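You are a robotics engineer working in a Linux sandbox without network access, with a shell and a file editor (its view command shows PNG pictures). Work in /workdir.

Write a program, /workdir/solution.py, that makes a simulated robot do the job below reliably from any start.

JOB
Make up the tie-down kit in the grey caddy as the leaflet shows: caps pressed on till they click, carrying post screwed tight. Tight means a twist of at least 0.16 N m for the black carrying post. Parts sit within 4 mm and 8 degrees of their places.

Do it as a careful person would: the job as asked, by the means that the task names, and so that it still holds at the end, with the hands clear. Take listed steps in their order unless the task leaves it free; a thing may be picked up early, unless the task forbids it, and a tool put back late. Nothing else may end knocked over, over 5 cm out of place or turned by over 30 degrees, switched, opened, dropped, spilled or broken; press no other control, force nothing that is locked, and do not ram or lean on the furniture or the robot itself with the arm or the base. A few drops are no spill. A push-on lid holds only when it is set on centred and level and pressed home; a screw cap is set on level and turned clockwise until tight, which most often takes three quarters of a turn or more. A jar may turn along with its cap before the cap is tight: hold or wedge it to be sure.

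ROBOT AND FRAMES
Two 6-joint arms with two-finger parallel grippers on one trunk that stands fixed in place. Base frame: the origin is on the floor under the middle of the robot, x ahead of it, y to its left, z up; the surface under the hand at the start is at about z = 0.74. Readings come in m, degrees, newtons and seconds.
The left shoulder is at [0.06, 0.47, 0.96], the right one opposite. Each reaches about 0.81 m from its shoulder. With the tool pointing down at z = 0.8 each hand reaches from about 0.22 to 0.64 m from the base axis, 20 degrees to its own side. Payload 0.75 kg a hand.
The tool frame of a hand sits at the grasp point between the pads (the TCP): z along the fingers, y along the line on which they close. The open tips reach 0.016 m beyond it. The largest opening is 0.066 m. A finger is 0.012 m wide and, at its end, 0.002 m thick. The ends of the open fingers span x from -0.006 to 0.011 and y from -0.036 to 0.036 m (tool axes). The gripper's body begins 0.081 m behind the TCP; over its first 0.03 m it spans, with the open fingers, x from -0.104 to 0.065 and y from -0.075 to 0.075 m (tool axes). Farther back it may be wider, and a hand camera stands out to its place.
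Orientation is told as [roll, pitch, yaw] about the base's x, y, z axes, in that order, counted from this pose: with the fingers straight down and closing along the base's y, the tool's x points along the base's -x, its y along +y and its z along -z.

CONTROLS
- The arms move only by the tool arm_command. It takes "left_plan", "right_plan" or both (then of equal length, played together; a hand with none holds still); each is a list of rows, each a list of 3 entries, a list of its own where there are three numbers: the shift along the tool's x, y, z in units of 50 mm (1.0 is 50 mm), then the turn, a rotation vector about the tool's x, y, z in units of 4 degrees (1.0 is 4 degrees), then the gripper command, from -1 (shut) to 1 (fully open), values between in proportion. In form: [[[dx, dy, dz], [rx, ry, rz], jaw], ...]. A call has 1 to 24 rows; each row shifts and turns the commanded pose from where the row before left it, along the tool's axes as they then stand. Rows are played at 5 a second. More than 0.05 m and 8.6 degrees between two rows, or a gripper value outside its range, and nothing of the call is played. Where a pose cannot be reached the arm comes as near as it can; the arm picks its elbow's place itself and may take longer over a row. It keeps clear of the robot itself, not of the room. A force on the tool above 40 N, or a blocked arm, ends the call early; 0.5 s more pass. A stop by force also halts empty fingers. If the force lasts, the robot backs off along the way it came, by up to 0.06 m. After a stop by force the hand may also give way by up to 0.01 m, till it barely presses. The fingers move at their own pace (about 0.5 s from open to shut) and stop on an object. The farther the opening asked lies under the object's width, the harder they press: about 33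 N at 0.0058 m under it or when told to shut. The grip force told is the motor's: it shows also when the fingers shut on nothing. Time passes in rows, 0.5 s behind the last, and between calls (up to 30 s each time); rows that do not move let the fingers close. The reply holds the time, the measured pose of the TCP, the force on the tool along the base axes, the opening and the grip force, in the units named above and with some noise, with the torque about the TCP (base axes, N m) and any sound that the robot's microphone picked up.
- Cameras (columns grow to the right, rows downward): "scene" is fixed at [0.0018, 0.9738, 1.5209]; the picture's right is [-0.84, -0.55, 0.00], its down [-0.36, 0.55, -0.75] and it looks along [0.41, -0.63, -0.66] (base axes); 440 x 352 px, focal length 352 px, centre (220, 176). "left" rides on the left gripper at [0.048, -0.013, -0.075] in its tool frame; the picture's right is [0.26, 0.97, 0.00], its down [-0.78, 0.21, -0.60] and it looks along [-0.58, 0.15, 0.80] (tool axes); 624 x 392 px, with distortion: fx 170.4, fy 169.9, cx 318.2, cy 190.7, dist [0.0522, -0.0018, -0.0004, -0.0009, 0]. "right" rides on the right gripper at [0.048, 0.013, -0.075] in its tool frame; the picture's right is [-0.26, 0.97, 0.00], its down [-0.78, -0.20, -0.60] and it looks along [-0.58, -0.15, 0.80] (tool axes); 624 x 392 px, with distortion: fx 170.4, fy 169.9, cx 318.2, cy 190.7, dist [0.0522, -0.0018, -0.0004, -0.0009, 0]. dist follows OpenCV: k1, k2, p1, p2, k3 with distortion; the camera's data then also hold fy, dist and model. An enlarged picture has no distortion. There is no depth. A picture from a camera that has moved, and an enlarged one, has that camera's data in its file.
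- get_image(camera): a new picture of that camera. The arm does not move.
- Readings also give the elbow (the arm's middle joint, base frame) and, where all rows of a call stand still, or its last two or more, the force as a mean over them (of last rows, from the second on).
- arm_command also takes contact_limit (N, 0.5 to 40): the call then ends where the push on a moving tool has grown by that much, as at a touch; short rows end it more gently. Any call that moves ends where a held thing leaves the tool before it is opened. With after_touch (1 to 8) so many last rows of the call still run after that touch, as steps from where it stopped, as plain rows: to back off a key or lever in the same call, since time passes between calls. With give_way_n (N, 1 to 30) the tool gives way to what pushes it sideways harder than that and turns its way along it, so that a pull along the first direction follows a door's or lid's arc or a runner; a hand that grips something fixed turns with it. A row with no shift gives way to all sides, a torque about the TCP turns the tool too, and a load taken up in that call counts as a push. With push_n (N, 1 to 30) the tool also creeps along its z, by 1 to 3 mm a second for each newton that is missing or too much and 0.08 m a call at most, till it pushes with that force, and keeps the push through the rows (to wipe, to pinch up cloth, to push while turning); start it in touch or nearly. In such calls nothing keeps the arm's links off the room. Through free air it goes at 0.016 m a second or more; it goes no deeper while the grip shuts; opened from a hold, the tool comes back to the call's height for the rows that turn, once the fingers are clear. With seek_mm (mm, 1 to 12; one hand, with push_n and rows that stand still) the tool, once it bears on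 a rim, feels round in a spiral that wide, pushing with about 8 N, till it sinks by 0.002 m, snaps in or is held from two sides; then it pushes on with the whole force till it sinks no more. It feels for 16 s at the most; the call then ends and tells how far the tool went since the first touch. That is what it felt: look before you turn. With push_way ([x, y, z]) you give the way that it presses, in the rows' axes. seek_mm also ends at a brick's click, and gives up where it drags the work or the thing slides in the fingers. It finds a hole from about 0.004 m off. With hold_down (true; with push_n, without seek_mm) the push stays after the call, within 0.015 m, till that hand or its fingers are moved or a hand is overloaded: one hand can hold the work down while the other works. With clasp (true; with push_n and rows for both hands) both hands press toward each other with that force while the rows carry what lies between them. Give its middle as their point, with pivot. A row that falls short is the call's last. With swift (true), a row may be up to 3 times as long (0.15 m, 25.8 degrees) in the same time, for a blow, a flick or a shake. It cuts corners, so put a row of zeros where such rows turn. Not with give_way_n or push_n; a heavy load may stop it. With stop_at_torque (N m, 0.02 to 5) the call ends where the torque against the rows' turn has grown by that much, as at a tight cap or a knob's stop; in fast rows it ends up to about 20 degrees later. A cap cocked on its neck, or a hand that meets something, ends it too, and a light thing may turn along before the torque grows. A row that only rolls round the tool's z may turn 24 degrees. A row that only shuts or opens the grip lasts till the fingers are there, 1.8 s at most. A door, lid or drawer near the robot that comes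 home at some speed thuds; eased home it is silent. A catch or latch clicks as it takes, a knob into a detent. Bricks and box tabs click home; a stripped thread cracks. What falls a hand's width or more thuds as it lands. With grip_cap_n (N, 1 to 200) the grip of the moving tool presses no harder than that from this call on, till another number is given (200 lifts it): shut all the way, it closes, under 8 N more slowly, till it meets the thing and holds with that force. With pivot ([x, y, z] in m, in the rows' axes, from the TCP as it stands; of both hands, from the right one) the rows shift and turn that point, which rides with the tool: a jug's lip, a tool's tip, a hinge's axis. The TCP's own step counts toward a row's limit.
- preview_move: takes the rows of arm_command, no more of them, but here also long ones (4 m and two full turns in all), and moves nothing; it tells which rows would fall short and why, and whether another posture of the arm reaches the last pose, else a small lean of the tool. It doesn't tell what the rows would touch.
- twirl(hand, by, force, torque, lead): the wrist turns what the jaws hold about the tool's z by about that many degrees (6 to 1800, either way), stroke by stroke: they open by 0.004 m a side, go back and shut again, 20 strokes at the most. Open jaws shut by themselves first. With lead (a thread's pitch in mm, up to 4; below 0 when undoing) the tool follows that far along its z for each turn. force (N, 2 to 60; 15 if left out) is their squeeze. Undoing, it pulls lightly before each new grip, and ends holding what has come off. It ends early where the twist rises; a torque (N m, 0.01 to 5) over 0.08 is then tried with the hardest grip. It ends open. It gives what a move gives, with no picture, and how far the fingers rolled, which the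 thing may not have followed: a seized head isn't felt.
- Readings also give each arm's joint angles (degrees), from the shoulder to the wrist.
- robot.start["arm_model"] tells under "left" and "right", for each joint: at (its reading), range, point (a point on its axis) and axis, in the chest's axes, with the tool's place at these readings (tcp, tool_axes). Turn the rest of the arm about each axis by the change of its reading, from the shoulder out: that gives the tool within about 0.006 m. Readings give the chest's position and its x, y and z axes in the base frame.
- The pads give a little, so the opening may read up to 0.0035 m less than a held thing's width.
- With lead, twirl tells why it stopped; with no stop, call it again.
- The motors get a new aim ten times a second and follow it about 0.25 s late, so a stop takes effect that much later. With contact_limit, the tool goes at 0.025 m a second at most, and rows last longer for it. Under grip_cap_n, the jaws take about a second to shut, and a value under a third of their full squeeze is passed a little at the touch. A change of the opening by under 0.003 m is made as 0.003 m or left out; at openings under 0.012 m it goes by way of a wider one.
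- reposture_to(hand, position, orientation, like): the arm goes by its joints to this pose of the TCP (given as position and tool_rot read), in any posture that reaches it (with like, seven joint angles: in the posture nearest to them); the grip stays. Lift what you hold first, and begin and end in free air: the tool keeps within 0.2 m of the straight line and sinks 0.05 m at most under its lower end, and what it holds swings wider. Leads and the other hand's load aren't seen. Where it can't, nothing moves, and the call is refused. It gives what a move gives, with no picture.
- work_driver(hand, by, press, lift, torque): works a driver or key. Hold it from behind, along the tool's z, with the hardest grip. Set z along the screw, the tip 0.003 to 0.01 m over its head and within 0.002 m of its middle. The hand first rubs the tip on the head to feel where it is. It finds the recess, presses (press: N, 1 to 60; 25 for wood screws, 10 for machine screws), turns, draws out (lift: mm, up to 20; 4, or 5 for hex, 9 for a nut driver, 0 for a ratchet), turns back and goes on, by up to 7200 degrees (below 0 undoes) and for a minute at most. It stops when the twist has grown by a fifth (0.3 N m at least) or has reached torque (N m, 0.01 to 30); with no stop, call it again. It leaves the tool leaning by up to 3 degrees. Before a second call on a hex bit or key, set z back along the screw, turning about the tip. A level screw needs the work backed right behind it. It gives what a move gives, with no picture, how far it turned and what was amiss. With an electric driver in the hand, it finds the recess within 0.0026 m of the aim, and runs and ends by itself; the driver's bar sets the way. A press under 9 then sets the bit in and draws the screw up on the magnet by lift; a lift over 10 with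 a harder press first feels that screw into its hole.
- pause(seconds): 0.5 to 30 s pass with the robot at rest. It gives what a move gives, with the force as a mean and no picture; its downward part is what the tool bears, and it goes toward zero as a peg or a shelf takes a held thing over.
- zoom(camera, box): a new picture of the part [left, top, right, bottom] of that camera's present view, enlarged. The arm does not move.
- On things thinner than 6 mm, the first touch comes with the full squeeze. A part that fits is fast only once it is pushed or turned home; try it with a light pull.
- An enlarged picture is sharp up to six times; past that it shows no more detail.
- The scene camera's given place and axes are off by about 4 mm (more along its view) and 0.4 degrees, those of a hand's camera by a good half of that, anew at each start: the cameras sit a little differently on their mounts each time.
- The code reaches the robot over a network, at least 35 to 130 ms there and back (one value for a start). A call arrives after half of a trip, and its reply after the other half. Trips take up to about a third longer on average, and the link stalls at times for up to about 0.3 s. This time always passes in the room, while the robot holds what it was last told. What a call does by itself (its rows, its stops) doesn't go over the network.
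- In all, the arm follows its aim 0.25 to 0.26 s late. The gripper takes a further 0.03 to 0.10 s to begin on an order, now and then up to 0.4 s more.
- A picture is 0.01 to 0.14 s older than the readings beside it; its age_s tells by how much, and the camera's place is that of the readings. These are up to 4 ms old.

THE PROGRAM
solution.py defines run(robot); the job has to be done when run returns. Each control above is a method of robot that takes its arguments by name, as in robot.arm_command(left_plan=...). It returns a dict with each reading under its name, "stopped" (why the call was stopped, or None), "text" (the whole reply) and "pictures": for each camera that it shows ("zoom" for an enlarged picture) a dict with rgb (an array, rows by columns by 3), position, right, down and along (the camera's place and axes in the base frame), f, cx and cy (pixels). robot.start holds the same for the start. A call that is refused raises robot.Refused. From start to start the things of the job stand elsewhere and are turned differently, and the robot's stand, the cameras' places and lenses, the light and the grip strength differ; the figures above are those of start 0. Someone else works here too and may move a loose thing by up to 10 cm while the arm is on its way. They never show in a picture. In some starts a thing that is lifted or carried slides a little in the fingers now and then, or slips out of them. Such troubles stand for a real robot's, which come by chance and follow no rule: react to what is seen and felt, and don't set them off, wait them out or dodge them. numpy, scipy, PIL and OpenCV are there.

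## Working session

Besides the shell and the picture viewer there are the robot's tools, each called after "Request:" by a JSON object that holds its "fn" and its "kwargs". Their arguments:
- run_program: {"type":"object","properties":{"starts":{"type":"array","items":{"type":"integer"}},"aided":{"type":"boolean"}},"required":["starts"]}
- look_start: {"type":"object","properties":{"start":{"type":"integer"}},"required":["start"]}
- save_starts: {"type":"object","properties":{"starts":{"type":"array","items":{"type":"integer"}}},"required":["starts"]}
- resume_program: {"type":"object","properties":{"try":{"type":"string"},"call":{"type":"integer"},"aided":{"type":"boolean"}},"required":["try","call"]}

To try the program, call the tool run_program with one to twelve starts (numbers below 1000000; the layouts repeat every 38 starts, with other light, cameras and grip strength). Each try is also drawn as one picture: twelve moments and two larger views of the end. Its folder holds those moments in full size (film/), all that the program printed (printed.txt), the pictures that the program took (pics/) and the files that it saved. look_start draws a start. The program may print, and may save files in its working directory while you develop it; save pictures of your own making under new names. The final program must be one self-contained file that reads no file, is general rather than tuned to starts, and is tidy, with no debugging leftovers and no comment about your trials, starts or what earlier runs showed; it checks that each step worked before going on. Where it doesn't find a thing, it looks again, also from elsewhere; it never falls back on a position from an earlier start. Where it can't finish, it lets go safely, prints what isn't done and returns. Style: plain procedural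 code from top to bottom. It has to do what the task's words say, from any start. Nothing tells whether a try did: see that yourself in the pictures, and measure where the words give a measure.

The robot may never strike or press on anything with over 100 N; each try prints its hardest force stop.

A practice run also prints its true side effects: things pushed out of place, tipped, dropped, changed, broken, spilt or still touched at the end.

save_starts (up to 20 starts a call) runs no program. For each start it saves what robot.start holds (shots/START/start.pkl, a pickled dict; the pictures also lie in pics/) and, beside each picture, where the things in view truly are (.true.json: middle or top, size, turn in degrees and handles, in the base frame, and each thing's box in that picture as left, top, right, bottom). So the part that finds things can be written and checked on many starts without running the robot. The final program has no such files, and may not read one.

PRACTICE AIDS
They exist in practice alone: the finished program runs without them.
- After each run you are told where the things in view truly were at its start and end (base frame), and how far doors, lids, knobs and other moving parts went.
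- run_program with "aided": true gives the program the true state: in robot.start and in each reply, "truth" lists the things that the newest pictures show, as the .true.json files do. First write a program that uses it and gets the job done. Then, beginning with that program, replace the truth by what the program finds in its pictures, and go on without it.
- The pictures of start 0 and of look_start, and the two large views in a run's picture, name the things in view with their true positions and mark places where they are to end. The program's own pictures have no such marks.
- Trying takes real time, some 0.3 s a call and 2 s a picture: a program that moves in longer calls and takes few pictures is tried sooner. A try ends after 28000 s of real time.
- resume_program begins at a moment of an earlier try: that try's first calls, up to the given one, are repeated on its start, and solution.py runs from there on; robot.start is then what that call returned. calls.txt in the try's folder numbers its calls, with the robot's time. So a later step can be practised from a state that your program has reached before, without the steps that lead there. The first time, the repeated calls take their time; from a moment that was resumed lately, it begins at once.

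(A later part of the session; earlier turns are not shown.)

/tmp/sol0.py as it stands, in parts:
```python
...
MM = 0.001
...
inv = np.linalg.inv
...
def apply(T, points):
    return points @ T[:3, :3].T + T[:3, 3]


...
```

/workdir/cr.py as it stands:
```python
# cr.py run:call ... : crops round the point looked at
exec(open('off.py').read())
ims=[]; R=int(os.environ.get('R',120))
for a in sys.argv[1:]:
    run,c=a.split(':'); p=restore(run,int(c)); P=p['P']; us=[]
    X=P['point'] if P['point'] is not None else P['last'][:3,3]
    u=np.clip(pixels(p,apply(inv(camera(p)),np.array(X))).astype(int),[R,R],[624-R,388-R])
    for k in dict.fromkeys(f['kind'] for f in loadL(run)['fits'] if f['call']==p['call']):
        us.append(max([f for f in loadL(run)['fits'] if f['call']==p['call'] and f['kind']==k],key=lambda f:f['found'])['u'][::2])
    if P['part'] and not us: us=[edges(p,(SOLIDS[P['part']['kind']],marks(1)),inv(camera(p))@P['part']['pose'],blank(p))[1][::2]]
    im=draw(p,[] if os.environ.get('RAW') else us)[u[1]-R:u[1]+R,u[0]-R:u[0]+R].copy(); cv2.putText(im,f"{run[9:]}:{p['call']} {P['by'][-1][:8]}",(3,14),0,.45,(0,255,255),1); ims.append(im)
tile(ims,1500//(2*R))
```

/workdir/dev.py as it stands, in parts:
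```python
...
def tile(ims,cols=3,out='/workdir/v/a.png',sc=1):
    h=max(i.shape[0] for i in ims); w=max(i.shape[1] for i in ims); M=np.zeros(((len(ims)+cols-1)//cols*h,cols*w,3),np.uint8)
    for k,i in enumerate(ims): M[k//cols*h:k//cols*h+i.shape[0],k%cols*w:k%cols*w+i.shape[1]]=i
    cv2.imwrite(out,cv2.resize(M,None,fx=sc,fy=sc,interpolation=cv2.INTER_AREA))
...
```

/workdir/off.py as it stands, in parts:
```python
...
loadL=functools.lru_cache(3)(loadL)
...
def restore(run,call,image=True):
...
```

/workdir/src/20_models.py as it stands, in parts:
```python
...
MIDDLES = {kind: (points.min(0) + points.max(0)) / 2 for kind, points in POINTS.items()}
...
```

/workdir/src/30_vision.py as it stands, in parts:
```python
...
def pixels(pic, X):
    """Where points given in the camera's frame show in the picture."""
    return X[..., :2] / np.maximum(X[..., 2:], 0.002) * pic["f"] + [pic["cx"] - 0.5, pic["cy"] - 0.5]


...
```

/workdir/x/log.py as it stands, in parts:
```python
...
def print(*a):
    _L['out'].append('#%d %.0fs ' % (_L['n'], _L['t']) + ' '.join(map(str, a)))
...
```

```bash
cd /workdir && cat acc.py mv2.py cl.py; for a in "39 205 220" "5 245 261" "9 150 167" "10 158 173"; do set -- $a; echo == $1; python3 mv2.py 023_start$1 $2 $3; python3 acc.py 023_start$1 $2 $3; done
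```

```text
# acc.py RUN from to : estimated against true place of the held part over its seat
exec(open('off.py').read())
def rows(run):
    L=loadL(run); out=[]
    for c in calls_by(run,'caddy_below'):
        P=L['pics'][c]; kind=P['load']['kind']; F=[f for f in L['fits'] if f['call']==c]
        cad=[f for f in F if f['kind']=='caddy']; own=[f for f in F if f['kind']!='caddy']
        tr=truths(dict(truth=L['calls'][c-1][2].get('truth'))); tc=[t for t in tr if t[0]=='caddy']
        if not cad or cad[-1]['found']<.55: continue
        best=max(own,key=lambda f:f['found']); f=best if best['found']>max(own[0]['found']+.2,.55) else own[0]
        E=inv(cad[-1]['T'])@f['T']; seat=SEATS[len(P['seated'])][1]; e=(centre(kind,E)-centre(kind,seat))/MM
        d=offset(seat,E)[3:]/DEG; t=None
        if tc:
            C=flat(*tc[0][1][:2],TABLE,tc[0][2]*DEG); cand=[(norm(apply(inv(C),x[1])-centre(kind,E)),x) for x in tr if x[0]==kind]
            if cand and min(cand,key=lambda x:x[0])[0]<.06:
                x=min(cand,key=lambda x:x[0])[1]; t=np.r_[(apply(inv(C),x[1])-centre(kind,seat))/MM,wrap((x[2]-tc[0][2]+180*(kind=='guard'))*DEG-np.arctan2(seat[1,0],seat[0,0]))/DEG,x[3]]
        T=true_tool(P['hand'],P['q'],P['state'][15*HANDS.index(P['hand']):][:15]); Cw=cad[-1]['C']@cad[-1]['T']
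        out.append((c,kind,len(P['seated']),e,d,t,f['found'],cad[-1]['found'],np.arccos(-T[2,2]*.9999)/DEG,(inv(Cw)@T)[:2,1],P['gap']))
    return out
if __name__=='__main__':
    np.set_printoptions(precision=1,suppress=True)
    for c,kind,n,e,d,t,ff,cf,tilt,cl,gap in rows(sys.argv[1]):
        if int(sys.argv[2])<=c<=int(sys.argv[3]): print(c,kind,n,'est',e,np.round(d).astype(int),'true',t,'f%.2f c%.2f tilt%.0f'%(ff,cf,tilt),cl,'%.1f'%(gap/MM))
# mv2.py RUN from to: commanded against reached
exec(open('off.py').read())
np.set_printoptions(precision=1,suppress=True,linewidth=200)
run,a,b=sys.argv[1],int(sys.argv[2]),int(sys.argv[3]); restore(run,a,False); L=loadL(run)
for l in L['lag']:
    if a<=l['call']<=b:
        h=l['h']; T=true_tool(h,l['q']); G=true_tool(h,l['goal'])
        print(l['call'],l['by'],'goal',G[:3,3]/MM,'miss',(T-G)[:3,3]/MM,'F',l['F'],'q',(l['goal']/DEG).round(0),'dq',(l['q']-l['goal'])/DEG,'step',((l['goal']-l['q0'])/DEG)[:3])
# cl.py run from to : the calls
import sys,pickle,numpy as np
np.set_printoptions(precision=1,suppress=True,linewidth=200)
L=pickle.load(open(f'/workdir/runs/{sys.argv[1]}/L.pkl','rb'))
for c in range(int(sys.argv[2]),min(int(sys.argv[3]),len(L['calls']))+1):
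    n,k,r=L['calls'][c-1]
    if n=='zoom': print(c,'zoom',k['camera']); continue
    h=k.get('hand') or ('left' if 'left_plan' in k else 'right')
    print(c,'%.0fs'%r['t'],n[:7],h[0],len(k.get(h+'_plan',[])),{a:np.round(b,2) for a,b in k.items() if not a.endswith('plan') and a not in('hand','like','position','orientation')} or '',np.array(r[h+'_position'])*1000,'F',r[h+'_force'],'Tz',r[h+'_ft_torque'][2],'gap %.1f'%(r[h+'_finger_gap']*1000),r[h+'_gripper_force'],(r['stopped'] or '')[:70])
== 39
205 align goal [287.9   0.1 772.7] miss [ 0.4 -0.7  1.5] F [1.8, -1.3, 2.8] q [-64.  47.  73.  -0.  60. -55.] dq [-0.1 -0.  -0.3  0.3  0.2 -0.1] step [0.  0.7 0.6]
206 lower goal [287.9   0.1 758.7] miss [ 1.8 -0.3  1. ] F [0.6, -2.5, 2.1] q [-64.  48.  73.  -0.  59. -55.] dq [ 0.1 -0.2  0.1  0.3 -0.4  0.1] step [0.1 1.6 0.3]
207 grip goal [289.7  -0.2 759.7] miss [ 0.   0.2 -0.3] F [-0.5, 1.3, 7.8] q [-64.  48.  73.  -0.  58. -55.] dq [ 0.   0.  -0.  -0.1  0.   0.1] step [0. 0. 0.]
208 take goal [287.9   0.1 774.7] miss [ 0.9 -1.5  0.4] F [2.5, -4.4, -3.3] q [-64.  47.  73.  -0.  60. -55.] dq [ 0.   0.2 -0.5  0.   0.1 -0.1] step [-0.1 -1.6 -0.2]
209 insert goal [415.8 120.2 795.7] miss [ 1.   1.1 -1.9] F [-1.4, 0.9, 0.6] q [-44.  40.  81.  -0.  59. -45.] dq [ 0.1  0.1  0.2  0.2 -0.4  0.3] step [19.6 -6.7  8.5]
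211 look_at_load goal [416.7 121.6 793.4] miss [ 0.   0.1 -0.2] F [-0.1, -0.1, 0.9] q [-44.  40.  81.   0.  58. -45.] dq [ 0.  0.  0. -0. -0.  0.] step [0. 0. 0.]
213 align goal [418.2 119.3 783.4] miss [-1.1 -0.3 -0.1] F [-4.9, 4.5, 1.3] q [-44.  42.  81.   0.  57. -45.] dq [-0.1 -0.   0.1  0.1  0.  -0.3] step [-0.1  1.2 -0.2]
214 align goal [418.2 119.3 782.8] miss [ 0.4 -0.4  0.3] F [-4.1, 3.4, 1.4] q [-44.  42.  81.   0.  57. -45.] dq [ 0.  -0.  -0.  -0.  -0.1 -0.1] step [ 0.1  0.1 -0.1]
216 lower goal [418.2 119.4 767.5] miss [ 1.9 -1.8 12.8] F [0.2, 0.2, 6.1] q [-44.  43.  81.   0.  55. -45.] dq [ 0.1 -1.4 -0.1 -0.3  0.7  0.1] step [-0.   1.7  0.2]
218 lower goal [418.2 119.4 767.5] miss [ 2.4 -2.5 12.7] F [-0.5, 0.4, 7.6] q [-44.  43.  81.   0.  55. -45.] dq [-0.1 -1.5  0.1  0.2  0.3 -0.4] step [-0.1  1.4  0.1]
219 look_at_load goal [420.6 116.9 780.1] miss [0. 0. 0.] F [-1.2, 0.7, 7.5] q [-44.  42.  81.   0.  55. -45.] dq [0. 0. 0. 0. 0. 0.] step [0. 0. 0.]
212 buckle 3 est [-2.3 -1.4 26.8] [0 0 0] true [-51.   1.   0.   1.   0.] f0.81 c0.91 tilt1 [-1.  0.] 33.0
220 buckle 3 est [ 3.3  4.9 16. ] [ 2 -3  0] true [-51.   1.   0.   1.   0.] f0.83 c0.92 tilt2 [-1. -0.] 33.0
== 5
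245 grip goal [323.6 -84.5 782.2] miss [ 0.1 -0.8  0.1] F [-4.2, 8.8, 1.8] q [ -61.   54.   59.  -12.   51. -144.] dq [ 0.   0.2 -0.3 -0.1  0.2  0.1] step [-0.6  4.4 -4.5]
246 align goal [323.6 -84.5 773.2] miss [-0.1 -0.5  0.6] F [0.3, -2.0, 1.7] q [ -61.   55.   59.  -12.   50. -144.] dq [-0.   0.1 -0.3  0.   0.3  0.2] step [-0.   0.7  0.4]
247 lower goal [323.6 -84.5 758.7] miss [-1.2  0.8  0.1] F [-0.5, -0.1, 1.9] q [ -61.   56.   59.  -12.   49. -144.] dq [-0.1 -0.1  0.2  0.1  0.2  0.1] step [0.  1.5 0.2]
248 grip goal [322.4 -83.7 758.8] miss [ 0.4 -0.7 -0.6] F [-1.8, 6.1, 2.7] q [ -61.   56.   59.  -12.   49. -144.] dq [-0.   0.1  0.   0.  -0.4 -0. ] step [0. 0. 0.]
249 take goal [323.6 -84.5 774.7] miss [-1.1  0.6 -2.6] F [-1.1, 0.4, -2.9] q [ -61.   55.   59.  -12.   50. -144.] dq [-0.1  0.4 -0.3  0.   0.5 -0.2] step [ 0.1 -1.6 -0.2]
251 insert goal [483.8 227.6 794.4] miss [ 0.9  0.4 -2.2] F [-1.8, 1.0, 1.4] q [-26.  51.  62.  -8.  86. -23.] dq [ 0.1  0.2 -0.  -0.  -0.3  0. ] step [35.3 -3.7  2.8]
253 look_at_load goal [483.7 228.3 790.7] miss [ 0.   0.1 -0.1] F [-2.1, 1.3, -0.3] q [-26.  52.  62.  -8.  86. -22.] dq [ 0. -0.  0.  0. -0.  0.] step [0. 0. 0.]
255 align goal [483.  226.5 777.5] miss [ 1.3 -0.6  4.2] F [5.4, -2.5, 1.6] q [-29.  45.  77.  -2.  66. -25.] dq [ 0.  -0.2 -0.6 -0.1  0.8 -0.1] step [-2.8 -7.3 15.1]
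256 align goal [483.  226.5 777. ] miss [ 2.7 -1.1  4.5] F [-2.0, 1.2, 10.4] q [-29.  45.  77.  -2.  66. -25.] dq [ 0.  -0.4 -0.2  0.1 -0.  -0. ] step [-0.   0.2  0.6]
257 align goal [483.  226.5 777. ] miss [ 2.7 -1.2  4.5] F [1.2, -0.5, 12.0] q [-29.  45.  77.  -2.  66. -25.] dq [-0.  -0.4 -0.3  0.1 -0.   0.1] step [-0.   0.4  0.2]
259 lower goal [483.  226.5 761.5] miss [ 7.  -3.3 19. ] F [-0.7, 1.0, 6.7] q [-29.  46.  77.  -2.  65. -25.] dq [-0.  -2.1 -0.3  0.2  0.3 -0.1] step [0.  2.1 0.3]
260 look_at_load goal [490.  223.3 780.5] miss [0. 0. 0.] F [-0.2, 0.8, 8.7] q [-29.  44.  76.  -2.  65. -25.] dq [0. 0. 0. 0. 0. 0.] step [0. 0. 0.]
254 buckle 1 est [-1.7  2.5 26.5] [-33   0   1] true [-0.9  0.5  0.   3.   0. ] f0.80 c0.85 tilt20 [-1. -0.] 33.0
261 buckle 1 est [ 3.1  7.3 20.3] [ 2 -1  0] true [-0.9  1.5  3.   0.   7. ] f0.69 c0.72 tilt5 [-1.  0.] 33.0
== 9
150 grip goal [284.9  -1.9 781.2] miss [1.6 0.6 1.5] F [0.6, -1.3, 2.7] q [-65.  46.  72.   2.  62. -60.] dq [ 0.2 -0.1 -0.1  0.   0.2  0.6] step [0.2 2.1 1. ]
151 align goal [284.9  -1.9 772.2] miss [-0.3  1.8 -1.3] F [-0.1, 1.0, 1.2] q [-65.  47.  72.   2.  61. -60.] dq [0.  0.  0.2 0.  0.1 0.1] step [-0.2  1.1  0.2]
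152 align goal [284.9  -1.9 770.4] miss [ 0.5 -1.9  1.2] F [-2.9, 6.9, 1.6] q [-65.  48.  72.   2.  61. -60.] dq [-0.1  0.  -0.3  0.  -0.1 -0.1] step [-0.   0.1 -0.2]
153 align goal [284.9  -1.9 771.1] miss [-1.1  1.6 -0.7] F [3.7, -7.3, -2.3] q [-65.  48.  72.   2.  61. -60.] dq [-0.1  0.   0.1  0.1  0.3  0.3] step [ 0.1 -0.1  0.3]
154 lower goal [284.9  -1.9 758.2] miss [ 0.4 -1.1  1.1] F [-1.6, 4.7, 2.1] q [-65.  49.  72.   2.  59. -60.] dq [ 0.  -0.2  0.1 -0.1 -0.3 -0.3] step [ 0.1  1.4 -0.1]
155 grip goal [285.2  -2.9 759.3] miss [ 0.6 -0.7  0.1] F [-1.9, 2.9, 3.6] q [-65.  49.  72.   2.  59. -60.] dq [-0.   0.1 -0.3  0.1  0.1  0. ] step [0. 0. 0.]
156 take goal [284.9  -1.9 774.2] miss [-0.8  2.1 -3.7] F [2.7, -4.4, -4.9] q [-65.  47.  72.   2.  61. -60.] dq [ 0.   0.1  0.5 -0.  -0.4  0.3] step [-0.  -1.7  0.1]
157 insert goal [412.6 187.5 796.2] miss [-0.4  1.   0.9] F [0.5, 0.1, 2.2] q [-39.  33.  95.   2.  52. -43.] dq [ 0.1 -0.4  0.6 -0.  -0.6  0.4] step [ 25.7 -14.4  22.4]
159 look_at_load goal [412.4 188.4 796.1] miss [ 0.   0.1 -0.3] F [-0.4, -0.5, 1.2] q [-39.  33.  96.   2.  51. -43.] dq [ 0.   0.1 -0.  -0.1  0.1  0.1] step [0. 0. 0.]
161 align goal [414.9 187.1 783.8] miss [ 0.1  0.  -0.5] F [-3.6, 2.4, 1.8] q [-39.  34.  95.   2.  50. -44.] dq [ 0.   0.1 -0.1  0.   0.1  0.1] step [ 0.1  1.7 -0.4]
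163 lower goal [414.9 187.1 767.8] miss [ 1.9 -0.9 12.3] F [-0.4, 0.5, 7.6] q [-39.  36.  95.   2.  48. -44.] dq [ 0.1 -1.5 -0.2  0.   1.2 -0.5] step [-0.   1.8  0.3]
165 lower goal [414.9 187.1 767.8] miss [ 3.3 -2.2 11.8] F [-0.3, 0.5, 7.3] q [-39.  36.  95.   2.  48. -44.] dq [-0.  -1.4 -0.2  0.2  0.5 -0.4] step [-0.1  1.5  0.2]
166 look_at_load goal [418.2 185.  779.5] miss [ 0.1  0.  -0.1] F [-0.7, 0.3, 9.0] q [-39.  35.  95.   2.  48. -44.] dq [ 0.  0. -0. -0. -0.  0.] step [0. 0. 0.]
160 buckle 0 est [-1.6 -2.5 28.9] [ 0  0 -1] true [-2.  0. 28. -2.  0.] f0.73 c0.91 tilt1 [-1.  0.] 33.2
167 buckle 0 est [ 5.1  5.  17.6] [ 1 -1  0] true [ 3.  6. 13.  1.  0.] f0.73 c0.75 tilt2 [-1. -0.] 33.2
== 10
158 lower goal [415.6 -43.2 759.9] miss [ 0.5 -0.3  1.7] F [1.9, -1.8, 1.5] q [-55.  57.  58.   3.  47.  -8.] dq [ 0.1 -0.2  0.2 -0.2 -0.2  0.3] step [-0.   1.6  0. ]
159 lower goal [415.6 -43.2 759.9] miss [-0.3  0.1  0.7] F [-4.1, 5.9, 1.5] q [-55.  57.  58.   3.  47.  -8.] dq [-0.1  0.  -0.3  0.1  0.5 -0.1] step [-0.1  0.2 -0.2]
160 grip goal [415.3 -43.1 760.6] miss [-0.  -0.8  0.1] F [-2.7, 5.2, 2.5] q [-56.  57.  58.   3.  47.  -8.] dq [-0.   0.   0.  -0.1 -0.2  0. ] step [0. 0. 0.]
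161 take goal [415.6 -43.2 775.9] miss [-0.7  1.2 -1.8] F [5.2, -8.3, -2.9] q [-55.  55.  58.   3.  48.  -8.] dq [ 0.1  0.1  0.  -0.2  0.3  0.2] step [ 0.1 -1.7  0.3]
163 insert goal [465.  223.  797.8] miss [-0.1  1.9 -2. ] F [-4.9, 1.5, 1.3] q [-27.  49.  66.  -9.  85. 154.] dq [ 0.1 -0.   0.4  0.2 -0.4  0.3] step [28.2 -6.4  7.9]
165 look_at_load goal [463.5 225.4 794.2] miss [ 0.2 -0.1  0. ] F [-7.1, 4.0, 0.5] q [-27.  49.  67.  -9.  85. 154.] dq [ 0.   0.  -0.1  0.   0.  -0. ] step [0. 0. 0.]
167 align goal [465.3 224.  788.7] miss [-1.3  1.1 -1.5] F [-2.9, 1.3, 0.4] q [-27.  50.  67. -10.  84. 154.] dq [-0.   0.1  0.2  0.2  0.1  0. ] step [0.4 0.4 0.3]
168 align goal [465.3 224.  786.7] miss [ 0.4 -0.  -0.1] F [-7.2, 4.0, 0.9] q [-27.  50.  67. -10.  84. 154.] dq [ 0.   0.  -0.  -0.  -0.1 -0. ] step [ 0.   0.1 -0.2]
170 lower goal [465.4 224.  772.7] miss [ 2.7 -0.6 10.4] F [0.7, 0.8, 7.5] q [-27.  51.  67. -10.  82. 154.] dq [ 0.1 -1.2 -0.1 -0.   0.4 -0.3] step [-0.   1.5  0.1]
171 lower goal [465.4 224.  772.7] miss [ 2.9 -0.6 10.4] F [-3.6, 3.7, 14.2] q [-27.  51.  67. -10.  82. 154.] dq [ 0.1 -1.1 -0.1 -0.   0.4 -0.4] step [-0.1  1.2  0.1]
172 look_at_load goal [468.2 223.3 783. ] miss [-0.  -0.1  0. ] F [-4.1, 3.2, 15.8] q [-27.  50.  67. -10.  83. 154.] dq [-0.  0. -0. -0.  0. -0.] step [0. 0. 0.]
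166 buckle 1 est [-0.7 -1.3 22.7] [ 0  1 -1] true [-2. -2. 24.  0.  3.] f0.85 c0.75 tilt20 [ 1. -0.] 32.8
173 buckle 1 est [-0.   6.5 15.1] [0 0 0] true [ 1.  2. 12.  1.  4.] f0.94 c0.63 tilt20 [1. 0.] 32.8
```

```bash
cd /workdir && cat acc2.py | head -30; for s in 0 1 12 17 21 25 29 37; do echo -n "$s: "; grep -c "buckle: " runs/021_start$s/out.txt | tr '\n' ' '; grep "buckle: " runs/021_start$s/out.txt | awk '{printf "%s/%s ",$4,$7}'; echo; done
```

```text
# acc2.py PREFIX: first attempts of every insertion
exec(open('acc.py').read().split("if __name__")[0])
import glob,collections
np.set_printoptions(precision=1,suppress=True)
S=collections.defaultdict(list)
for run in sorted(os.path.basename(p) for p in glob.glob('runs/'+sys.argv[1]+'*')):
    L=loadL(run); R=rows(run); lows=[l for l in L['lag'] if l['by']=='lower' and l['load']]; als=[l for l in L['lag'] if l['by']=='align' and l['load']]
    takes=calls_by(run,'inspect'); seen=set()
    for a,b in zip(R,R[1:]):
        lw=[l for l in lows if a[0]<l['call']<b[0]]; al=[l for l in als if a[0]<l['call']<b[0]]
        if not lw or not al or b[0]-a[0]>16: continue
        t=max(c for c in takes if c<a[0])
        if t in seen: continue
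        seen.add(t); P=restore(run,a[0],False); h=P['hand']; Cw=caddy_pose()
        G=true_tool(h,al[0]['goal']); B=np.stack([np.cross(G[:3,1],[0,0,1]),G[:3,1]])
        e1=B@(true_tool(h,al[-1]['q'])-G)[:3,3]/MM; e2=B@(true_tool(h,lw[0]['q'])-G)[:3,3]/MM
        ok=b[3][2]<(8.5 if a[1]=='post' else 7 if a[1]=='cap' else 5.5)
        pe=None if a[5] is None else B[:,:2]@Cw[:2,:2]@(a[5][:2]-a[3][:2])
        S[a[1]].append((ok,e1,e2,pe,a[6],run[9:],a[0],a[8],b[3][2],None if a[5] is None else a[5][2]-a[3][2],len(al)))
for k,v in S.items():
    pe=np.array([x[3] for x in v if x[3] is not None]); 
    print(k,'ok %d/%d'%(sum(x[0] for x in v),len(v)),'align sd',np.std([x[1] for x in v],0),'after lower',np.mean([x[2] for x in v],0),np.std([x[2] for x in v],0),'true-est',pe.mean(0) if len(pe) else '',pe.std(0) if len(pe) else '','dz',np.round(np.mean([x[9] for x in v if x[9] is not None] or [0]),1),'found %.2f'%np.median([x[4] for x in v]))
    if '-v' in sys.argv:
        for x in v:
            if not x[0]: print('    %s:%d'%x[5:7],'align',x[1],x[10],'contact',x[2],'true-est',x[3],'f%.2f tilt%.0f z%.0f'%(x[4],x[7],x[8]))
0: 5 0.9/1.8 0.6/1.1 1.0/0.6 4.3/14.3 1.8/0.7 
1: 6 3.7/1.9 0.8/0.9 0.5/3.9 3.6/11.8 2.2/11.7 1.0/-0.2 
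12: 4 0.5/0.7 0.2/2.0 1.2/1.2 0.6/0.9 
17: 4 1.4/1.7 1.1/1.5 0.9/2.8 1.6/2.0 
21: 4 2.2/0.1 1.1/2.3 0.8/0.4 2.7/3.5 
25: 5 1.7/1.4 6.3/12.6 0.2/0.4 1.9/3.1 0.5/3.9 
29: 8 1.1/0.5 4.4/6.0 3.1/6.6 7.2/18.0 5.7/5.6 0.6/-0.4 0.8/3.7 0.8/-0.1 
37: 9 3.3/14.6 0.8/1.7 0.9/4.4 0.2/3.3 21.0/77.6 20.7/74.0 21.5/86.0 20.5/80.6 2.0/3.6 
```

```bash
cd /workdir && for a in "4 345 358" "6 125 138" "75 290 303" "13 672 685" "16 108 122"; do set -- $a; echo == $1; python3 mv2.py 023_start$1 $2 $3 | grep -v "grip\|take" | cut -c1-110; python3 acc.py 023_start$1 $2 $3; done
```

```text
== 4
346 insert goal [373.1 127.  795.6] miss [-1.   0.5 -0.6] F [1.3, -1.3, 0.3] q [-45.  39.  84.  -8.  66. -42.]
348 look_at_load goal [372.5 128.6 793.9] miss [-0.2  0.3 -1.1] F [-0.8, 1.7, 1.3] q [-45.  39.  84.  -7.  66.
350 insert goal [377.8 127.8 787.1] miss [-0.6  0.6 -1.5] F [-4.2, 4.8, 1.1] q [-45.  40.  83.  -8.  65. -42.]
351 look_at_load goal [377.2 128.4 785.6] miss [ 0.5 -0.4 -0.1] F [-4.5, 3.9, 0.6] q [-45.  40.  83.  -7.  65.
353 align goal [378.1 127.7 778.2] miss [0.6 1.  0.7] F [1.0, -1.2, 7.8] q [-45.  41.  83.  -8.  64. -42.] dq 
354 align goal [378.1 127.7 777.7] miss [0.7 0.3 1.3] F [-4.3, 5.2, 3.8] q [-45.  41.  83.  -8.  64. -42.] dq 
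356 lower goal [378.  127.7 762.2] miss [ 0.9 -0.6 16.7] F [0.7, -0.1, 7.4] q [-45.  43.  84.  -8.  62. -42.] 
357 look_at_load goal [378.9 127.1 778.9] miss [0. 0. 0.] F [0.2, 0.3, 8.3] q [-45.  41.  83.  -8.  64. -42.] 
349 buckle 2 est [-1.3 -1.3 32.8] [ 5  0 -1] true [-2. -2. 27. -1.  1.] f0.93 c0.81 tilt10 [-1.  0.] 33.1
352 buckle 2 est [-0.2 -0.3 24.6] [0 0 0] true [-1.  3. 20.  0.  0.] f0.93 c0.76 tilt10 [-1. -0.] 33.1
358 buckle 2 est [ 1.2  1.  18.1] [0 0 0] true [ 1.  5. 13.  0.  0.] f0.91 c0.85 tilt9 [-1. -0.] 33.1
== 6
126 align goal [514.1 -63.6 775. ] miss [-0.8 -0.4 -1.3] F [-0.4, 0.3, 1.4] q [ 46.  53.  63. -14.  44.  30.] 
127 lower goal [514.1 -63.6 760.5] miss [-1.2 -1.1 -1.8] F [-2.9, -3.1, 3.4] q [ 46.  55.  63. -15.  42.  31.]
130 insert goal [400.2  65.9 795.3] miss [-0.5  0.8 -1.1] F [1.0, 2.3, 0.2] q [ 65.  67.  31. -21.  70.  63.] 
132 look_at_load goal [399.6  66.6 793.9] miss [-0.3  0.1 -0.6] F [1.2, 2.2, 0.4] q [ 65.  67.  31. -21.  70. 
134 align goal [400.4  65.3 783.5] miss [-0.  -0.4  0.1] F [-5.8, -12.0, 1.2] q [ 65.  70.  27. -21.  72.  63.
136 lower goal [400.4  65.3 767.5] miss [ 0.7  1.2 17.8] F [0.1, 0.0, 0.5] q [ 65.  71.  27. -21.  70.  64.] d
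137 look_at_load goal [401.1  66.5 785.3] miss [-0.   0.3  2.1] F [4.4, 11.7, -3.3] q [ 65.  70.  26. -20.  72
133 buckle 1 est [ 1.8  1.  27.5] [-1 -1  1] true [ 2.3 -0.9 27.   1.   0. ] f0.86 c0.56 tilt20 [ 1. -0.] 33.2
138 buckle 1 est [ 1.6 -0.5 21.2] [0 0 0] true [ 2.2 -1.9 21.   0.   1. ] f0.87 c0.60 tilt19 [ 1. -0.] 33.2
== 75
293 insert goal [587.3 383.5 799.5] miss [-0.   2.2  0.5] F [1.4, -1.4, 1.9] q [ -9.  47.  67.  -4.  65. 107.]
295 look_at_load goal [586.6 385.8 799.2] miss [-0.3 -0.  -0.4] F [1.4, 0.1, 1.4] q [ -8.  47.  67.  -3.  65. 
297 align goal [585.1 383.  787.9] miss [-0.7 -0.3  0. ] F [1.8, -0.1, 1.4] q [ -9.  48.  68.  -4.  63. 106.] 
299 lower goal [585.1 383.  768. ] miss [-0.3 -0.5 16.7] F [-0.3, -0.2, 7.6] q [ -9.  50.  68.  -4.  61. 106.]
301 lower goal [585.1 383.  765.9] miss [ 0.5 -0.4 17. ] F [-1.8, 0.7, 7.7] q [ -9.  50.  68.  -4.  61. 106.] 
302 look_at_load goal [585.6 382.6 782.9] miss [0. 0. 0.] F [-1.8, -1.0, 9.6] q [ -9.  48.  68.  -3.  62. 107.
303 hook 4 est [ 1.3  0.8 19.6] [ 0  1 -2] true [ 4.1  0.1 18.  -1.   5. ] f0.90 c0.61 tilt1 [0.5 0.9] 7.0
== 13
673 insert goal [382.6 334.7 825.4] miss [-0.9 -0.2  0.4] F [-3.5, 2.1, 0.6] q [-23.  15. 119.  -1.  44.  71.]
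675 look_at_load goal [382.3 333.8 825.7] miss [ 0.2 -0.1  0.1] F [-4.4, 1.7, 0.2] q [-23.  15. 119.  -1.  44.
677 align goal [380.9 334.5 818.5] miss [-0.3  1.  -0.7] F [0.2, -1.3, 2.0] q [-23.  15. 121.  -0.  42.  70.] 
678 align goal [380.9 334.5 817.3] miss [ 1.2  0.2 -0. ] F [1.6, -0.1, 1.6] q [-23.  15. 121.  -0.  41.  70.] 
679 align goal [380.9 334.5 816.8] miss [-0.6  0.1  0. ] F [0.1, 0.4, 1.4] q [-23.  16. 121.  -0.  41.  70.] d
681 lower goal [380.9 334.5 799. ] miss [-0.2 -0.2 10.7] F [0.9, -0.2, 2.9] q [-23.  18. 121.  -0.  38.  70.] 
683 lower goal [380.9 334.5 799. ] miss [ 0.1 -0.7  9.8] F [0.4, 0.4, 1.1] q [-23.  18. 121.  -0.  38.  70.] d
684 look_at_load goal [381.  333.8 808.8] miss [-0.2 -0.  -0.2] F [-0.1, -0.5, 1.4] q [-23.  17. 121.  -0.  40
676 guard 16 est [ 1.9  1.1 27.5] [1 0 0] true [ 0.2  1.  30.5  0.   4. ] f0.83 c0.92 tilt1 [0. 1.] 4.0
685 guard 16 est [ 2.  -0.8 12.4] [0 0 0] true [ 0.4 -1.  14.5  0.   1. ] f0.94 c0.93 tilt1 [-0.  1.] 4.0
== 16
110 insert goal [360.8 330.8 794.9] miss [-1.6  0.6 -1.1] F [-0.9, -0.1, 1.9] q [-25.  17. 125.  -2.  38. -25.
112 look_at_load goal [359.3 331.9 793.6] miss [-0.   0.1 -0.1] F [-1.2, -0.2, 1.4] q [-25.  17. 125.  -2.  38
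114 align goal [360.  330.7 786.5] miss [ 0.4 -0.9 -1.3] F [5.4, -2.6, -2.9] q [-27.  15. 132.   8.  24. -36.]
115 align goal [360.  330.7 784.8] miss [ 0.8 -0.7 -0.2] F [4.1, -2.1, -2.5] q [-27.  15. 132.   8.  24. -36.]
116 align goal [360.  330.7 784.1] miss [-0.  -0.  -0.4] F [-0.3, -0.8, 0.9] q [-27.  15. 132.   8.  24. -36.]
118 lower goal [360.  330.8 770.5] miss [ 0.7 -0.3  8.1] F [-0.1, 0.1, 7.7] q [-27.  18. 132.   9.  21. -38.] 
120 lower goal [360.  330.8 770.5] miss [ 0.3 -0.2  8. ] F [0.1, 0.3, 4.6] q [-27.  18. 132.   9.  21. -38.] d
121 look_at_load goal [360.3 330.5 778.5] miss [0. 0. 0.] F [0.1, 0.1, 6.1] q [-27.  16. 132.   8.  22. -37.] 
113 buckle 0 est [-1.4 -3.2 26.6] [-10   1   0] true [-1. -2. 28.  0.  0.] f0.86 c0.94 tilt1 [-1. -0.] 33.0
122 buckle 0 est [0.9 1.9 7.9] [-2  1  1] true [ 1.  1. 11.  1. 10.] f0.63 c0.74 tilt10 [-1. -0.] 33.0
```

```bash
cd /workdir && R=180 python3 cr.py 023_start4:349 023_start9:160 023_start10:166 023_start5:254 023_start16:113 023_start75:296 023_start39:212 023_start13:685; for s in 4 9 10 5 16 39; do grep -A2 "survey" runs/023_start$s/out.txt | tail -2; grep "held moved" runs/023_start$s/out.txt | tail -3; done
```

```text
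#96 106s    left [-0.3  0.5  0.4  0.2 -0.1  0.   0.4 -1.3  0.1 -0.3  0.2  0.5  0.4  0.1  0. ] [-4.5  1.7  2.6]
#96 106s    right [ 0.3 -0.6 -0.5 -0.7 -0.  -0.3  3.  -2.4 -1.1 -1.1 -1.8 -0.4 -0.3 -0.3 -0.1] [-0.2 -0.3 -1. ]
#249 518s    held moved [ 2.2 -0.3 -4.2 -0.1  0.1 -1.5] [0.75, 0.71, 0.76, 0.67, 0.76, 0.77]
#273 563s    held moved [ 1.6 -0.5 -2.7  0.8 -0.6 -0.5] [0.82]
#349 703s    held moved [ 5.  -0.7 -4.6 -0.3 -0.   0.5] [0.42, 0.66, 0.93, 0.93, 0.7, 0.77]
#96 98s    left [ 0.4  0.5  0.6  0.3  0.1 -0.2 -1.3 -0.4  3.8 -0.8  0.5 -0.2  0.1  0.2  0.2] [-1.1  1.5  2.2]
#96 98s    right [-0.3 -0.5 -1.6  0.  -0.  -0.5 -0.2 -0.1 -1.2 -0.6 -0.2  0.9 -0.1 -0.1 -0. ] [ 0.2  1.9 -3.1]
#137 197s    held moved [ 0.6  0.1 -3.9  0.6  0.5  0.9] [0.94]
#160 234s    held moved [ 2.1  0.5 -1.3 -0.4  0.4  1. ] [0.73, 0.78, 0.81, 0.81, 0.73, 0.76]
#167 242s    held moved [-2.2 -0.8 -3.3  0.5 -0.3 -0.4] [0.73, 0.78, 0.79, 0.73, 0.72, 0.71]
#96 99s    left [-1.   0.4 -0.2 -0.4  0.1 -0.3  0.  -1.8  1.6 -0.6 -0.6  0.4  0.4 -0.   0.1] [ 1.5  2.2 -0.7]
#96 99s    right [ 1.  -0.3 -0.2 -0.6  0.  -0.2  0.5  0.7 -0.1 -0.2 -0.   1.   0.1  0.1 -0. ] [ 2.8 -0.7 -0.3]
#113 160s    held moved [ 2.2 -0.5 -1.9  0.1 -0.9 -0.1] [0.93]
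#141 204s    held moved [ 1.   0.2 -4.7 -1.3 -0.4 -0. ] [0.8]
#173 252s    held moved [ 2.  -1.9 -4.7  0.1 -0.9  0.2] [0.94]
#96 100s    left [-0.6 -0.3 -0.3 -0.3  0.1 -0.3 -0.2 -0.9 -0.5 -0.5 -0.6  0.2  0.   0.1 -0. ] [1.5 1.5 3.4]
#96 100s    right [ 0.6  0.3 -0.1 -0.3 -0.1  0.1 -1.   1.4  1.  -0.2  0.3  1.2 -0.1 -0.1  0. ] [-0.3 -0.4  2.1]
#147 211s    held moved [-1.4  0.2  2.1  0.3  1.3  0. ] [0.74, 0.8, 0.8, 0.81, 0.78, 0.83]
#233 401s    held moved [ 1.6 -0.3 -2.4  0.5  0.9 -0.4] [0.84]
#254 438s    held moved [ 2.2  0.1 -7.   1.1 12.8 -0.6] [0.56, 0.8, 0.77, 0.76, 0.77, 0.71]
#96 98s    left [-0.5  0.1  0.2 -0.2  0.3 -0.3  1.5  0.3 -0.1 -0.3  0.6  0.1 -0.1 -0.  -0. ] [-3.2 -1.3  0.4]
#96 98s    right [ 0.5 -0.1 -0.7 -0.3 -0.2 -0.1  1.9 -0.6 -4.8 -0.3  0.1  1.2 -0.2 -0.3 -0.2] [ 4.1 -1.4 -4. ]
#113 160s    held moved [ 1.3  0.4  2.6 -0.8 10.1  0.4] [0.59, 0.79, 0.79, 0.86, 0.86, 0.86]
#122 169s    held moved [-0.8 -0.2  1.8  0.6  6.  -0.2] [0.63, 0.8, 0.79, 0.79, 0.73, 0.78]
#96 102s    left [ 0.5 -0.2  0.1 -0.1  0.3 -0.5  0.3  0.1  0.4  0.  -0.8 -0.   0.  -0.   0. ] [ 0.2  0.8 -2.1]
#96 102s    right [-0.5  0.2 -2.2  0.6 -0.6  0.1 -1.6 -0.3  1.5 -0.7 -0.5  1.4 -0.2 -0.   0.1] [ 5.3 -0.5 -2.2]
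#192 292s    held moved [ 0.7  0.  -3.2  0.5  0.4 -0.3] [0.77, 0.9, 0.81, 0.89, 0.9, 0.91]
#212 326s    held moved [ 2.1  0.5 -1.2 -0.4  0.4 -0.2] [0.81]
#220 334s    held moved [-2.4 -0.7 -3.   2.4 -1.   0.4] [0.83]
```

View /workdir/v/a.png

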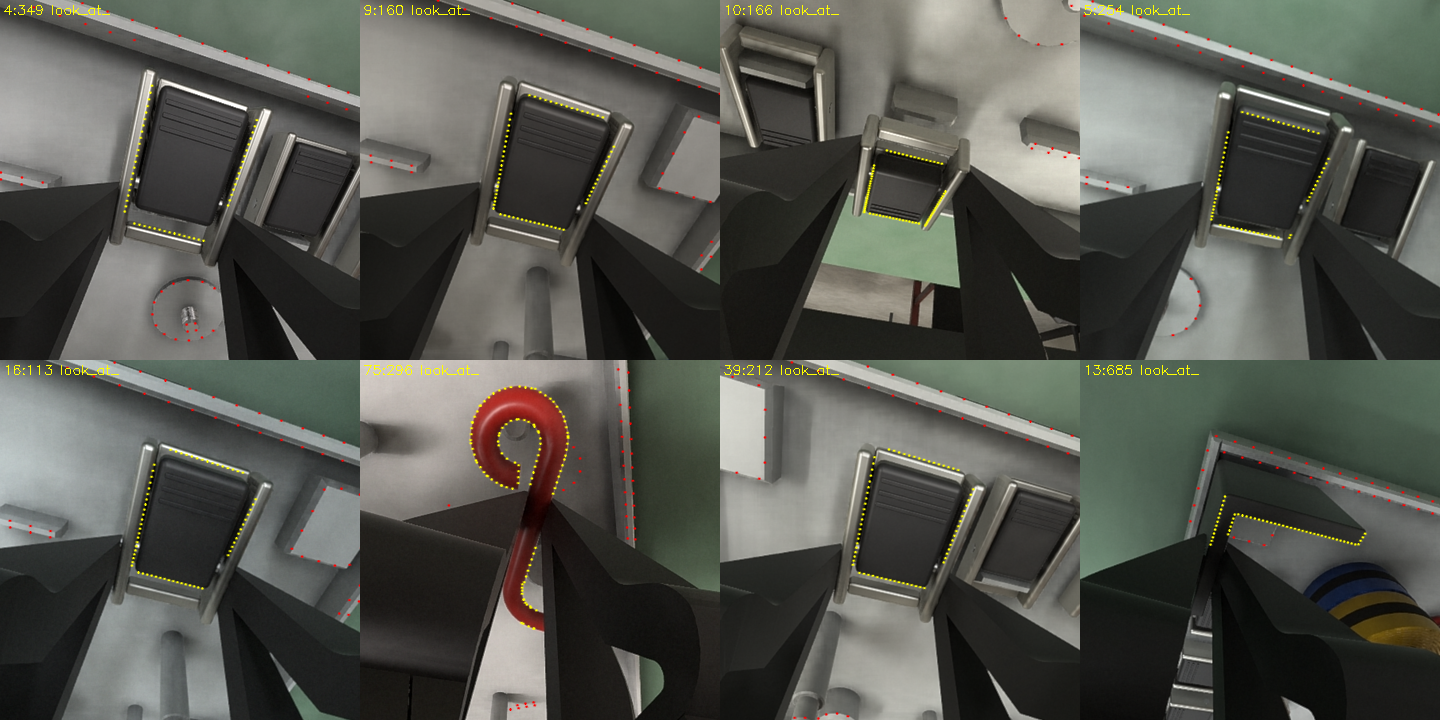

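```bash
cd /workdir && cat > t26.py <<'E'
exec(open('off.py').read())
ims=[]
for a in sys.argv[1:]:
    run,c=a.split(':'); p=restore(run,int(c)); P=p['P']; R=110
    f=max([f for f in loadL(run)['fits'] if f['call']==p['call'] and f['kind'] in('lever','buckle')],key=lambda f:f['found'])
    u=np.clip(pixels(p,apply(f['T'],MIDDLES['buckle'])).astype(int),[R,R],[624-R,388-R])
    im=p['rgb'][u[1]-R:u[1]+R,u[0]-R:u[0]+R,::-1].astype(np.float32); im=np.clip((im/np.percentile(im,99.5))**.7*255,0,255).astype(np.uint8)
    ims.append(cv2.resize(im,(500,500),interpolation=cv2.INTER_CUBIC)); print(a,inv(f['T'])[:3,3]/MM)
tile(ims,3)
E
python3 t26.py 023_start4:349 023_start9:160 023_start10:166 023_start16:113 023_start6:133 023_start16:101
```

```text
023_start4:349 [10.46 -5.34 92.86]
023_start9:160 [  9.39 -52.13  84.42]
023_start10:166 [-13.35  84.17  76.97]
023_start16:113 [ 12.55 -44.55  88.12]
023_start6:133 [14.37 83.09 74.82]
023_start16:101 [ 19.13 -26.   141.78]
```

View /workdir/v/a.png

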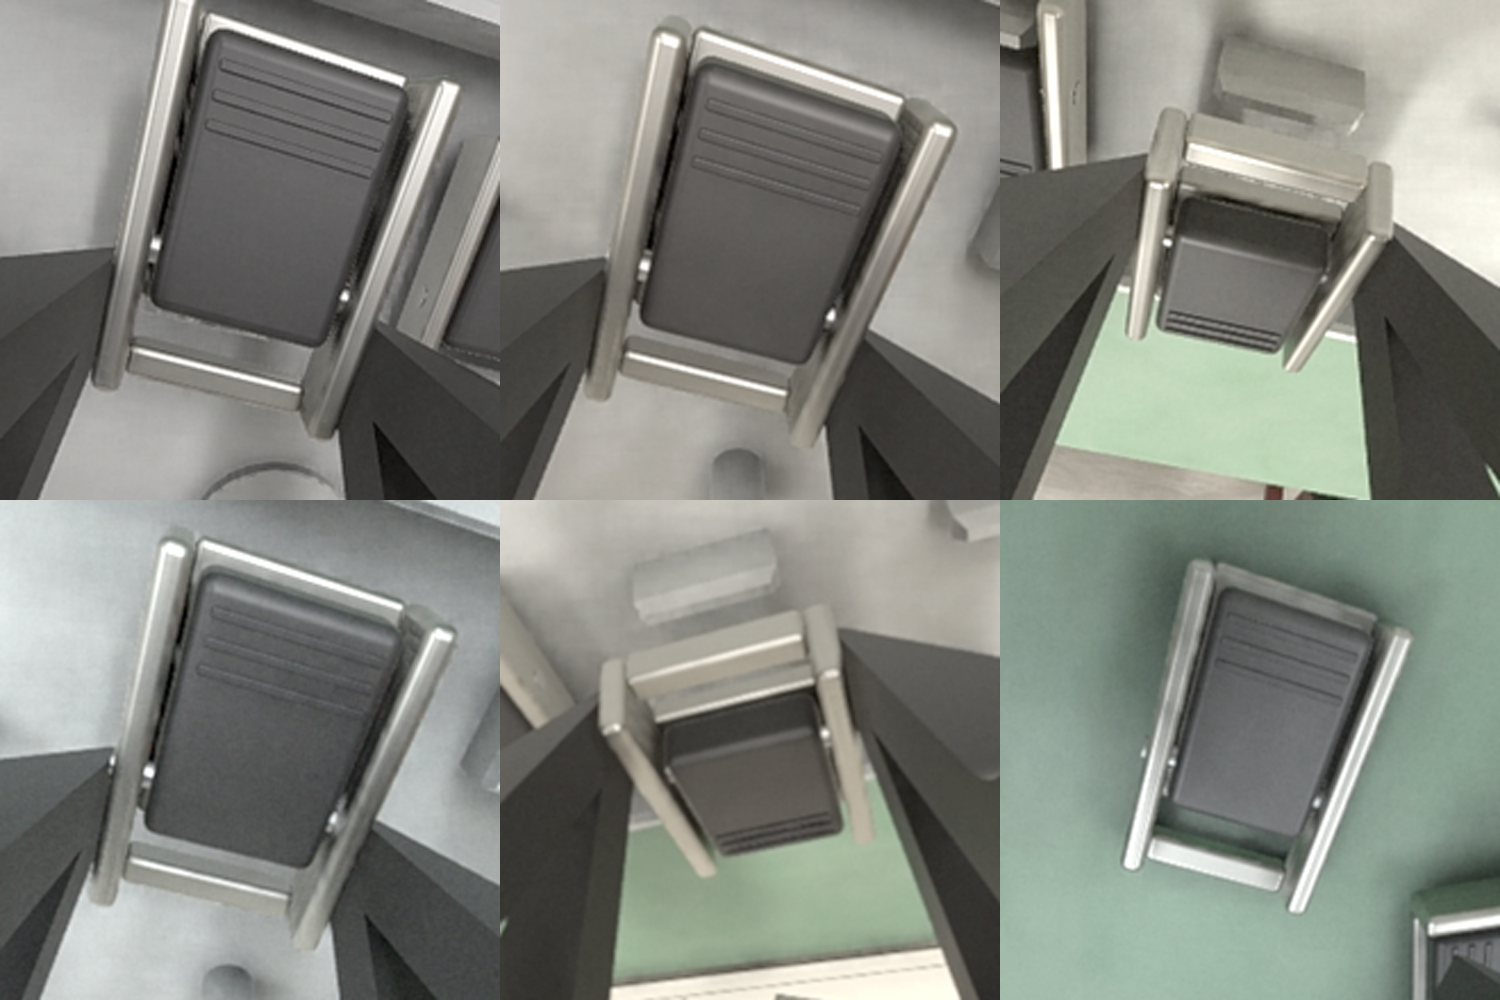

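```bash
cd /workdir && python3 lg.py 023_start8 96 320 -p -s -h | cut -c1-3500; echo; python3 lg.py 023_start4 96 245 -p -s | cut -c1-2500
```

```text
96 survey [461 172 176] blue(555,499|0.74) blue(321,687|0.73) buckle(405,-160|0.83) buckle(396,-39|0.81) buckle(326,-135|0.81) buckle(445,-291|0.77) cap(346,375|0.85) cap(570,392|0.83) guard(405,726|0.79) guard(494,358|0.79) guard(679,638|0.78) guard(530,588|0.73) hook(572,-126|0.89) hook(587,-3|0.87) hook(481,-145|0.86) hook(483,-6|0.84) post(278,-8|0.76) yellow(390,482|0.77) yellow(740,547|0.73) | 96 left [-1.4 1. -0. -0.3 0.2 -0.2 0.2 -1.9 -0.1 -0.1 -0.1 -0.3 -0.1 -0.1 -0. ] [-1.9 0.2 -1.8] | 96 right [1.3 -1. -0.7 -1. -0.2 -0.2 2. 0.8 -1. -0.4 -0.5 1.4 0.2 0. -0. ] [-0.5 2.5 -0. ] | 96 plan buckle [395 -39 747 ] cost 1.1 left w34 tilt 10 | 103 plan buckle [394 -40 747 ] cost 1.1 left w34 tilt 20 | 115 held moved [1.4 0. -2.2 -0.6 0.2 -1.3] [0.92] | 119 held moved [-0.9 -0.1 -3.4 -0. -7. 0.1] [0.62 9 9 9 9 9] | 119 buckle: 1.9a 2.9z 6.4d | 123 ok? 0.67 1.1a -0.9z 0.7d | 123 plan buckle [326 -134 747 ] cost 1.7 left w34 tilt 20 | 127 plan buckle [331 -131 747] STRAY cost 27 right w37 tilt 35 stop [286 -155] | 135 plan buckle [320 -139 747] STRAY cost 27 right w37 tilt 35 stop [286 -155] | 145 held moved [-8.4 0.1 -8.3 0.3 20 -0.3] [0, 1.0 36 42 19 0] | 150 buckle isn't upright yet | 165 stray? buckle 0.64 [270 -155 757 ] lean 90 out [([269, -0.154 757], 132, 90)] | 165 stray? buckle 0.45 [394 41 790] lean 60 out [] | 165 stray? buckle 0.63 [389 66 754 ] lean 15 out [] | 165 plan buckle [270 -155 757 ] STRAY cost 8.2 right w49 tilt 20 stop [283 -152 ] | 170 plan buckle [270 -152 757 ] STRAY cost 8.2 right w49 tilt 20 stop [283 -152 ] | 176 ! {'stopped in row 4 (right hand)': 'the held thing left the tool | 177 right arm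 was stopped in row 4 (right hand): the held thing left the tool | 193 stray? buckle 0.65 [271 -153 757 ] lean 90 out [([269, -0.152 757], 136, 90)] | 193 stray? buckle 0.67 [313 35 781] lean 30 out [] | 193 stray? buckle 0.45 [407 47 781] lean 60 out [] | 193 stray? buckle 0.46 [310 -59 846] lean 15 out [] | 193 stray? buckle 0.58 [356 258 762] lean 30 in [] | 193 plan buckle [313 35 781] STRAY cost 5.8 left w52 tilt 10 stop [382 3.5] | 199 buckle isn't where it was | 215 plan buckle [405 -163 747 ] cost 3.1 right w34 tilt 10 stop [384 0.] | 221 plan buckle [403 -160 747 ] cost 3.5 right w34 tilt 10 stop [384 0.] | 225 plan buckle [402 -160 747 ] cost 3.3 right w34 tilt 10 stop [384 0.] | 239 plan buckle [384 0. 747] cost 0.5 left w34 tilt 10 | 246 plan buckle [386 3.8 747 ] cost 0.5 left w34 tilt 10 | 257 held moved [0.3 -0.1 3.7 -0. -0. 0.7] [0.69 76 75 48 74 77] | 261 held moved [0.4 0.2 -4.8 -1.1 -0. 0.1] [0.72 73 71 72 73 71] | 261 buckle: 0.5a 6.0z 1.1d | 265 ok? 0.79 2.8a -0.8z 0.6d | 265 plan buckle [445 -293 747 ] cost 3.2 right w34 tilt 1 stop [384 0.] | 271 plan buckle [444 -289 747 ] cost 3.2 right w34 tilt 10 stop [384 0.] | 286 plan buckle [384 0. 747] cost 0.4 left w34 tilt 10 | 292 plan buckle [384 2.6 747 ] cost 0.4 left w34 tilt 10 | 306 buckle: 0.5a 3.0z 0.9d | 310 ok? 0.85 1.4a -1.2z 0.5d | 310 no way to take the buckle to its place

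96 survey [416 154 -89] blue(524,373|0.75) blue(484,529|0.75) buckle(310,-390|0.91) buckle(386,-92|0.80) buckle(257,72|0.78) buckle(558,-309|0.72) cap(547,606|0.85) cap(421,359|0.85) guard(405,693|0.73) guard(374,577|0.72) guard(206,503|0.55) guard(281,569|0.44) hook(529,-175|0.90) hook(270,-266|0.90) hook(574,-24|0.88) hook(396,-237|0.86) post(290,-121|0.72) yellow(331,439|0.80) yellow(650,398|0. | 96 plan buckle [256 71 747 ] cost 0.5 left w34 tilt 10 | 103 buckle isn't where it was | 119 stray? buckle 0.48 [336 38 769] lean 45 in [] | 119 stray? buckle 0.45 [492 309 774] lean 105 in [] | 119 plan buckle [336 38 769] STRAY cost 1.4 right w37 tilt 20 stop [248 -4.1] | 125 buckle isn't where it was | 140 stray? buckle 0.55 [457 277 771 ] lean 45 in [] | 140 plan buckle [457 277 771 ] STRAY cost 7.3 left w52 tilt 1 stop [574 257 ] | 146 buckle isn't where it was | 161 plan buckle [385 -96 747 ] cost 1.6 left w34 tilt 20 | 165 plan buckle [385 -96 747 ] cost 2.1 left w34 tilt 28 | 182 buckle: 1.6a 1.8z 1.6d | 186 ok? 0.79 1.9a -1.4z 0.9d | 186 plan buckle [653 318 747 ] cost 2.2 left w34 tilt 20 | 190 buckle isn't where it was | 205 stray? buckle 0.47 [712 611 776 ] lean 90 out [] | 205 plan buckle [712 611 776 ] STRAY cost 20 left w52 tilt 42 stop [602 688] | 209 plan buckle [725 621 776 ] STRAY cost 20 left w52 tilt 49 stop [602 688] | 215 grip missed the buckle | 231 plan buckle [310 -390 747 ] cost 3.4 right w34 tilt 10 stop [248 -4.] | 237 plan buckle [308 -393 747 ] cost 3.7 right w34 tilt 10 stop [248 -4.] |   File "solution.py", line 2033, in run |     try: globals().get('trial', _run)(robot) |          ~~~~~~~~~~~~~~~~~~~~~~~~~~~~^^^^^^^ |   File "solution.py", line 1954, in run |     if "last seen" not in cell or not fit_in(kind, seat): |                                       ~~~~~~^^^^^^^^^^^^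 |   File "solution.py", line 1928, in fit_in |     finish(hand or bring(kind, seat, attempt > 1), kind, seat) |                    ~~~~~^^^^^^^^^^^^^^^^^^^^^^^^^ |   File "solution.py", line 1874, in bring |     insert(hand, seat) |     ~~~~~~^^^^^^^^^^^^ |   File "solution.py", line 1746, in insert |     probes = probes[on_the_spot:] |              ~~~~~~^^^^^^^^^^^^^^ | TypeError: slice indices must be integers or None or have an __index__ method
```

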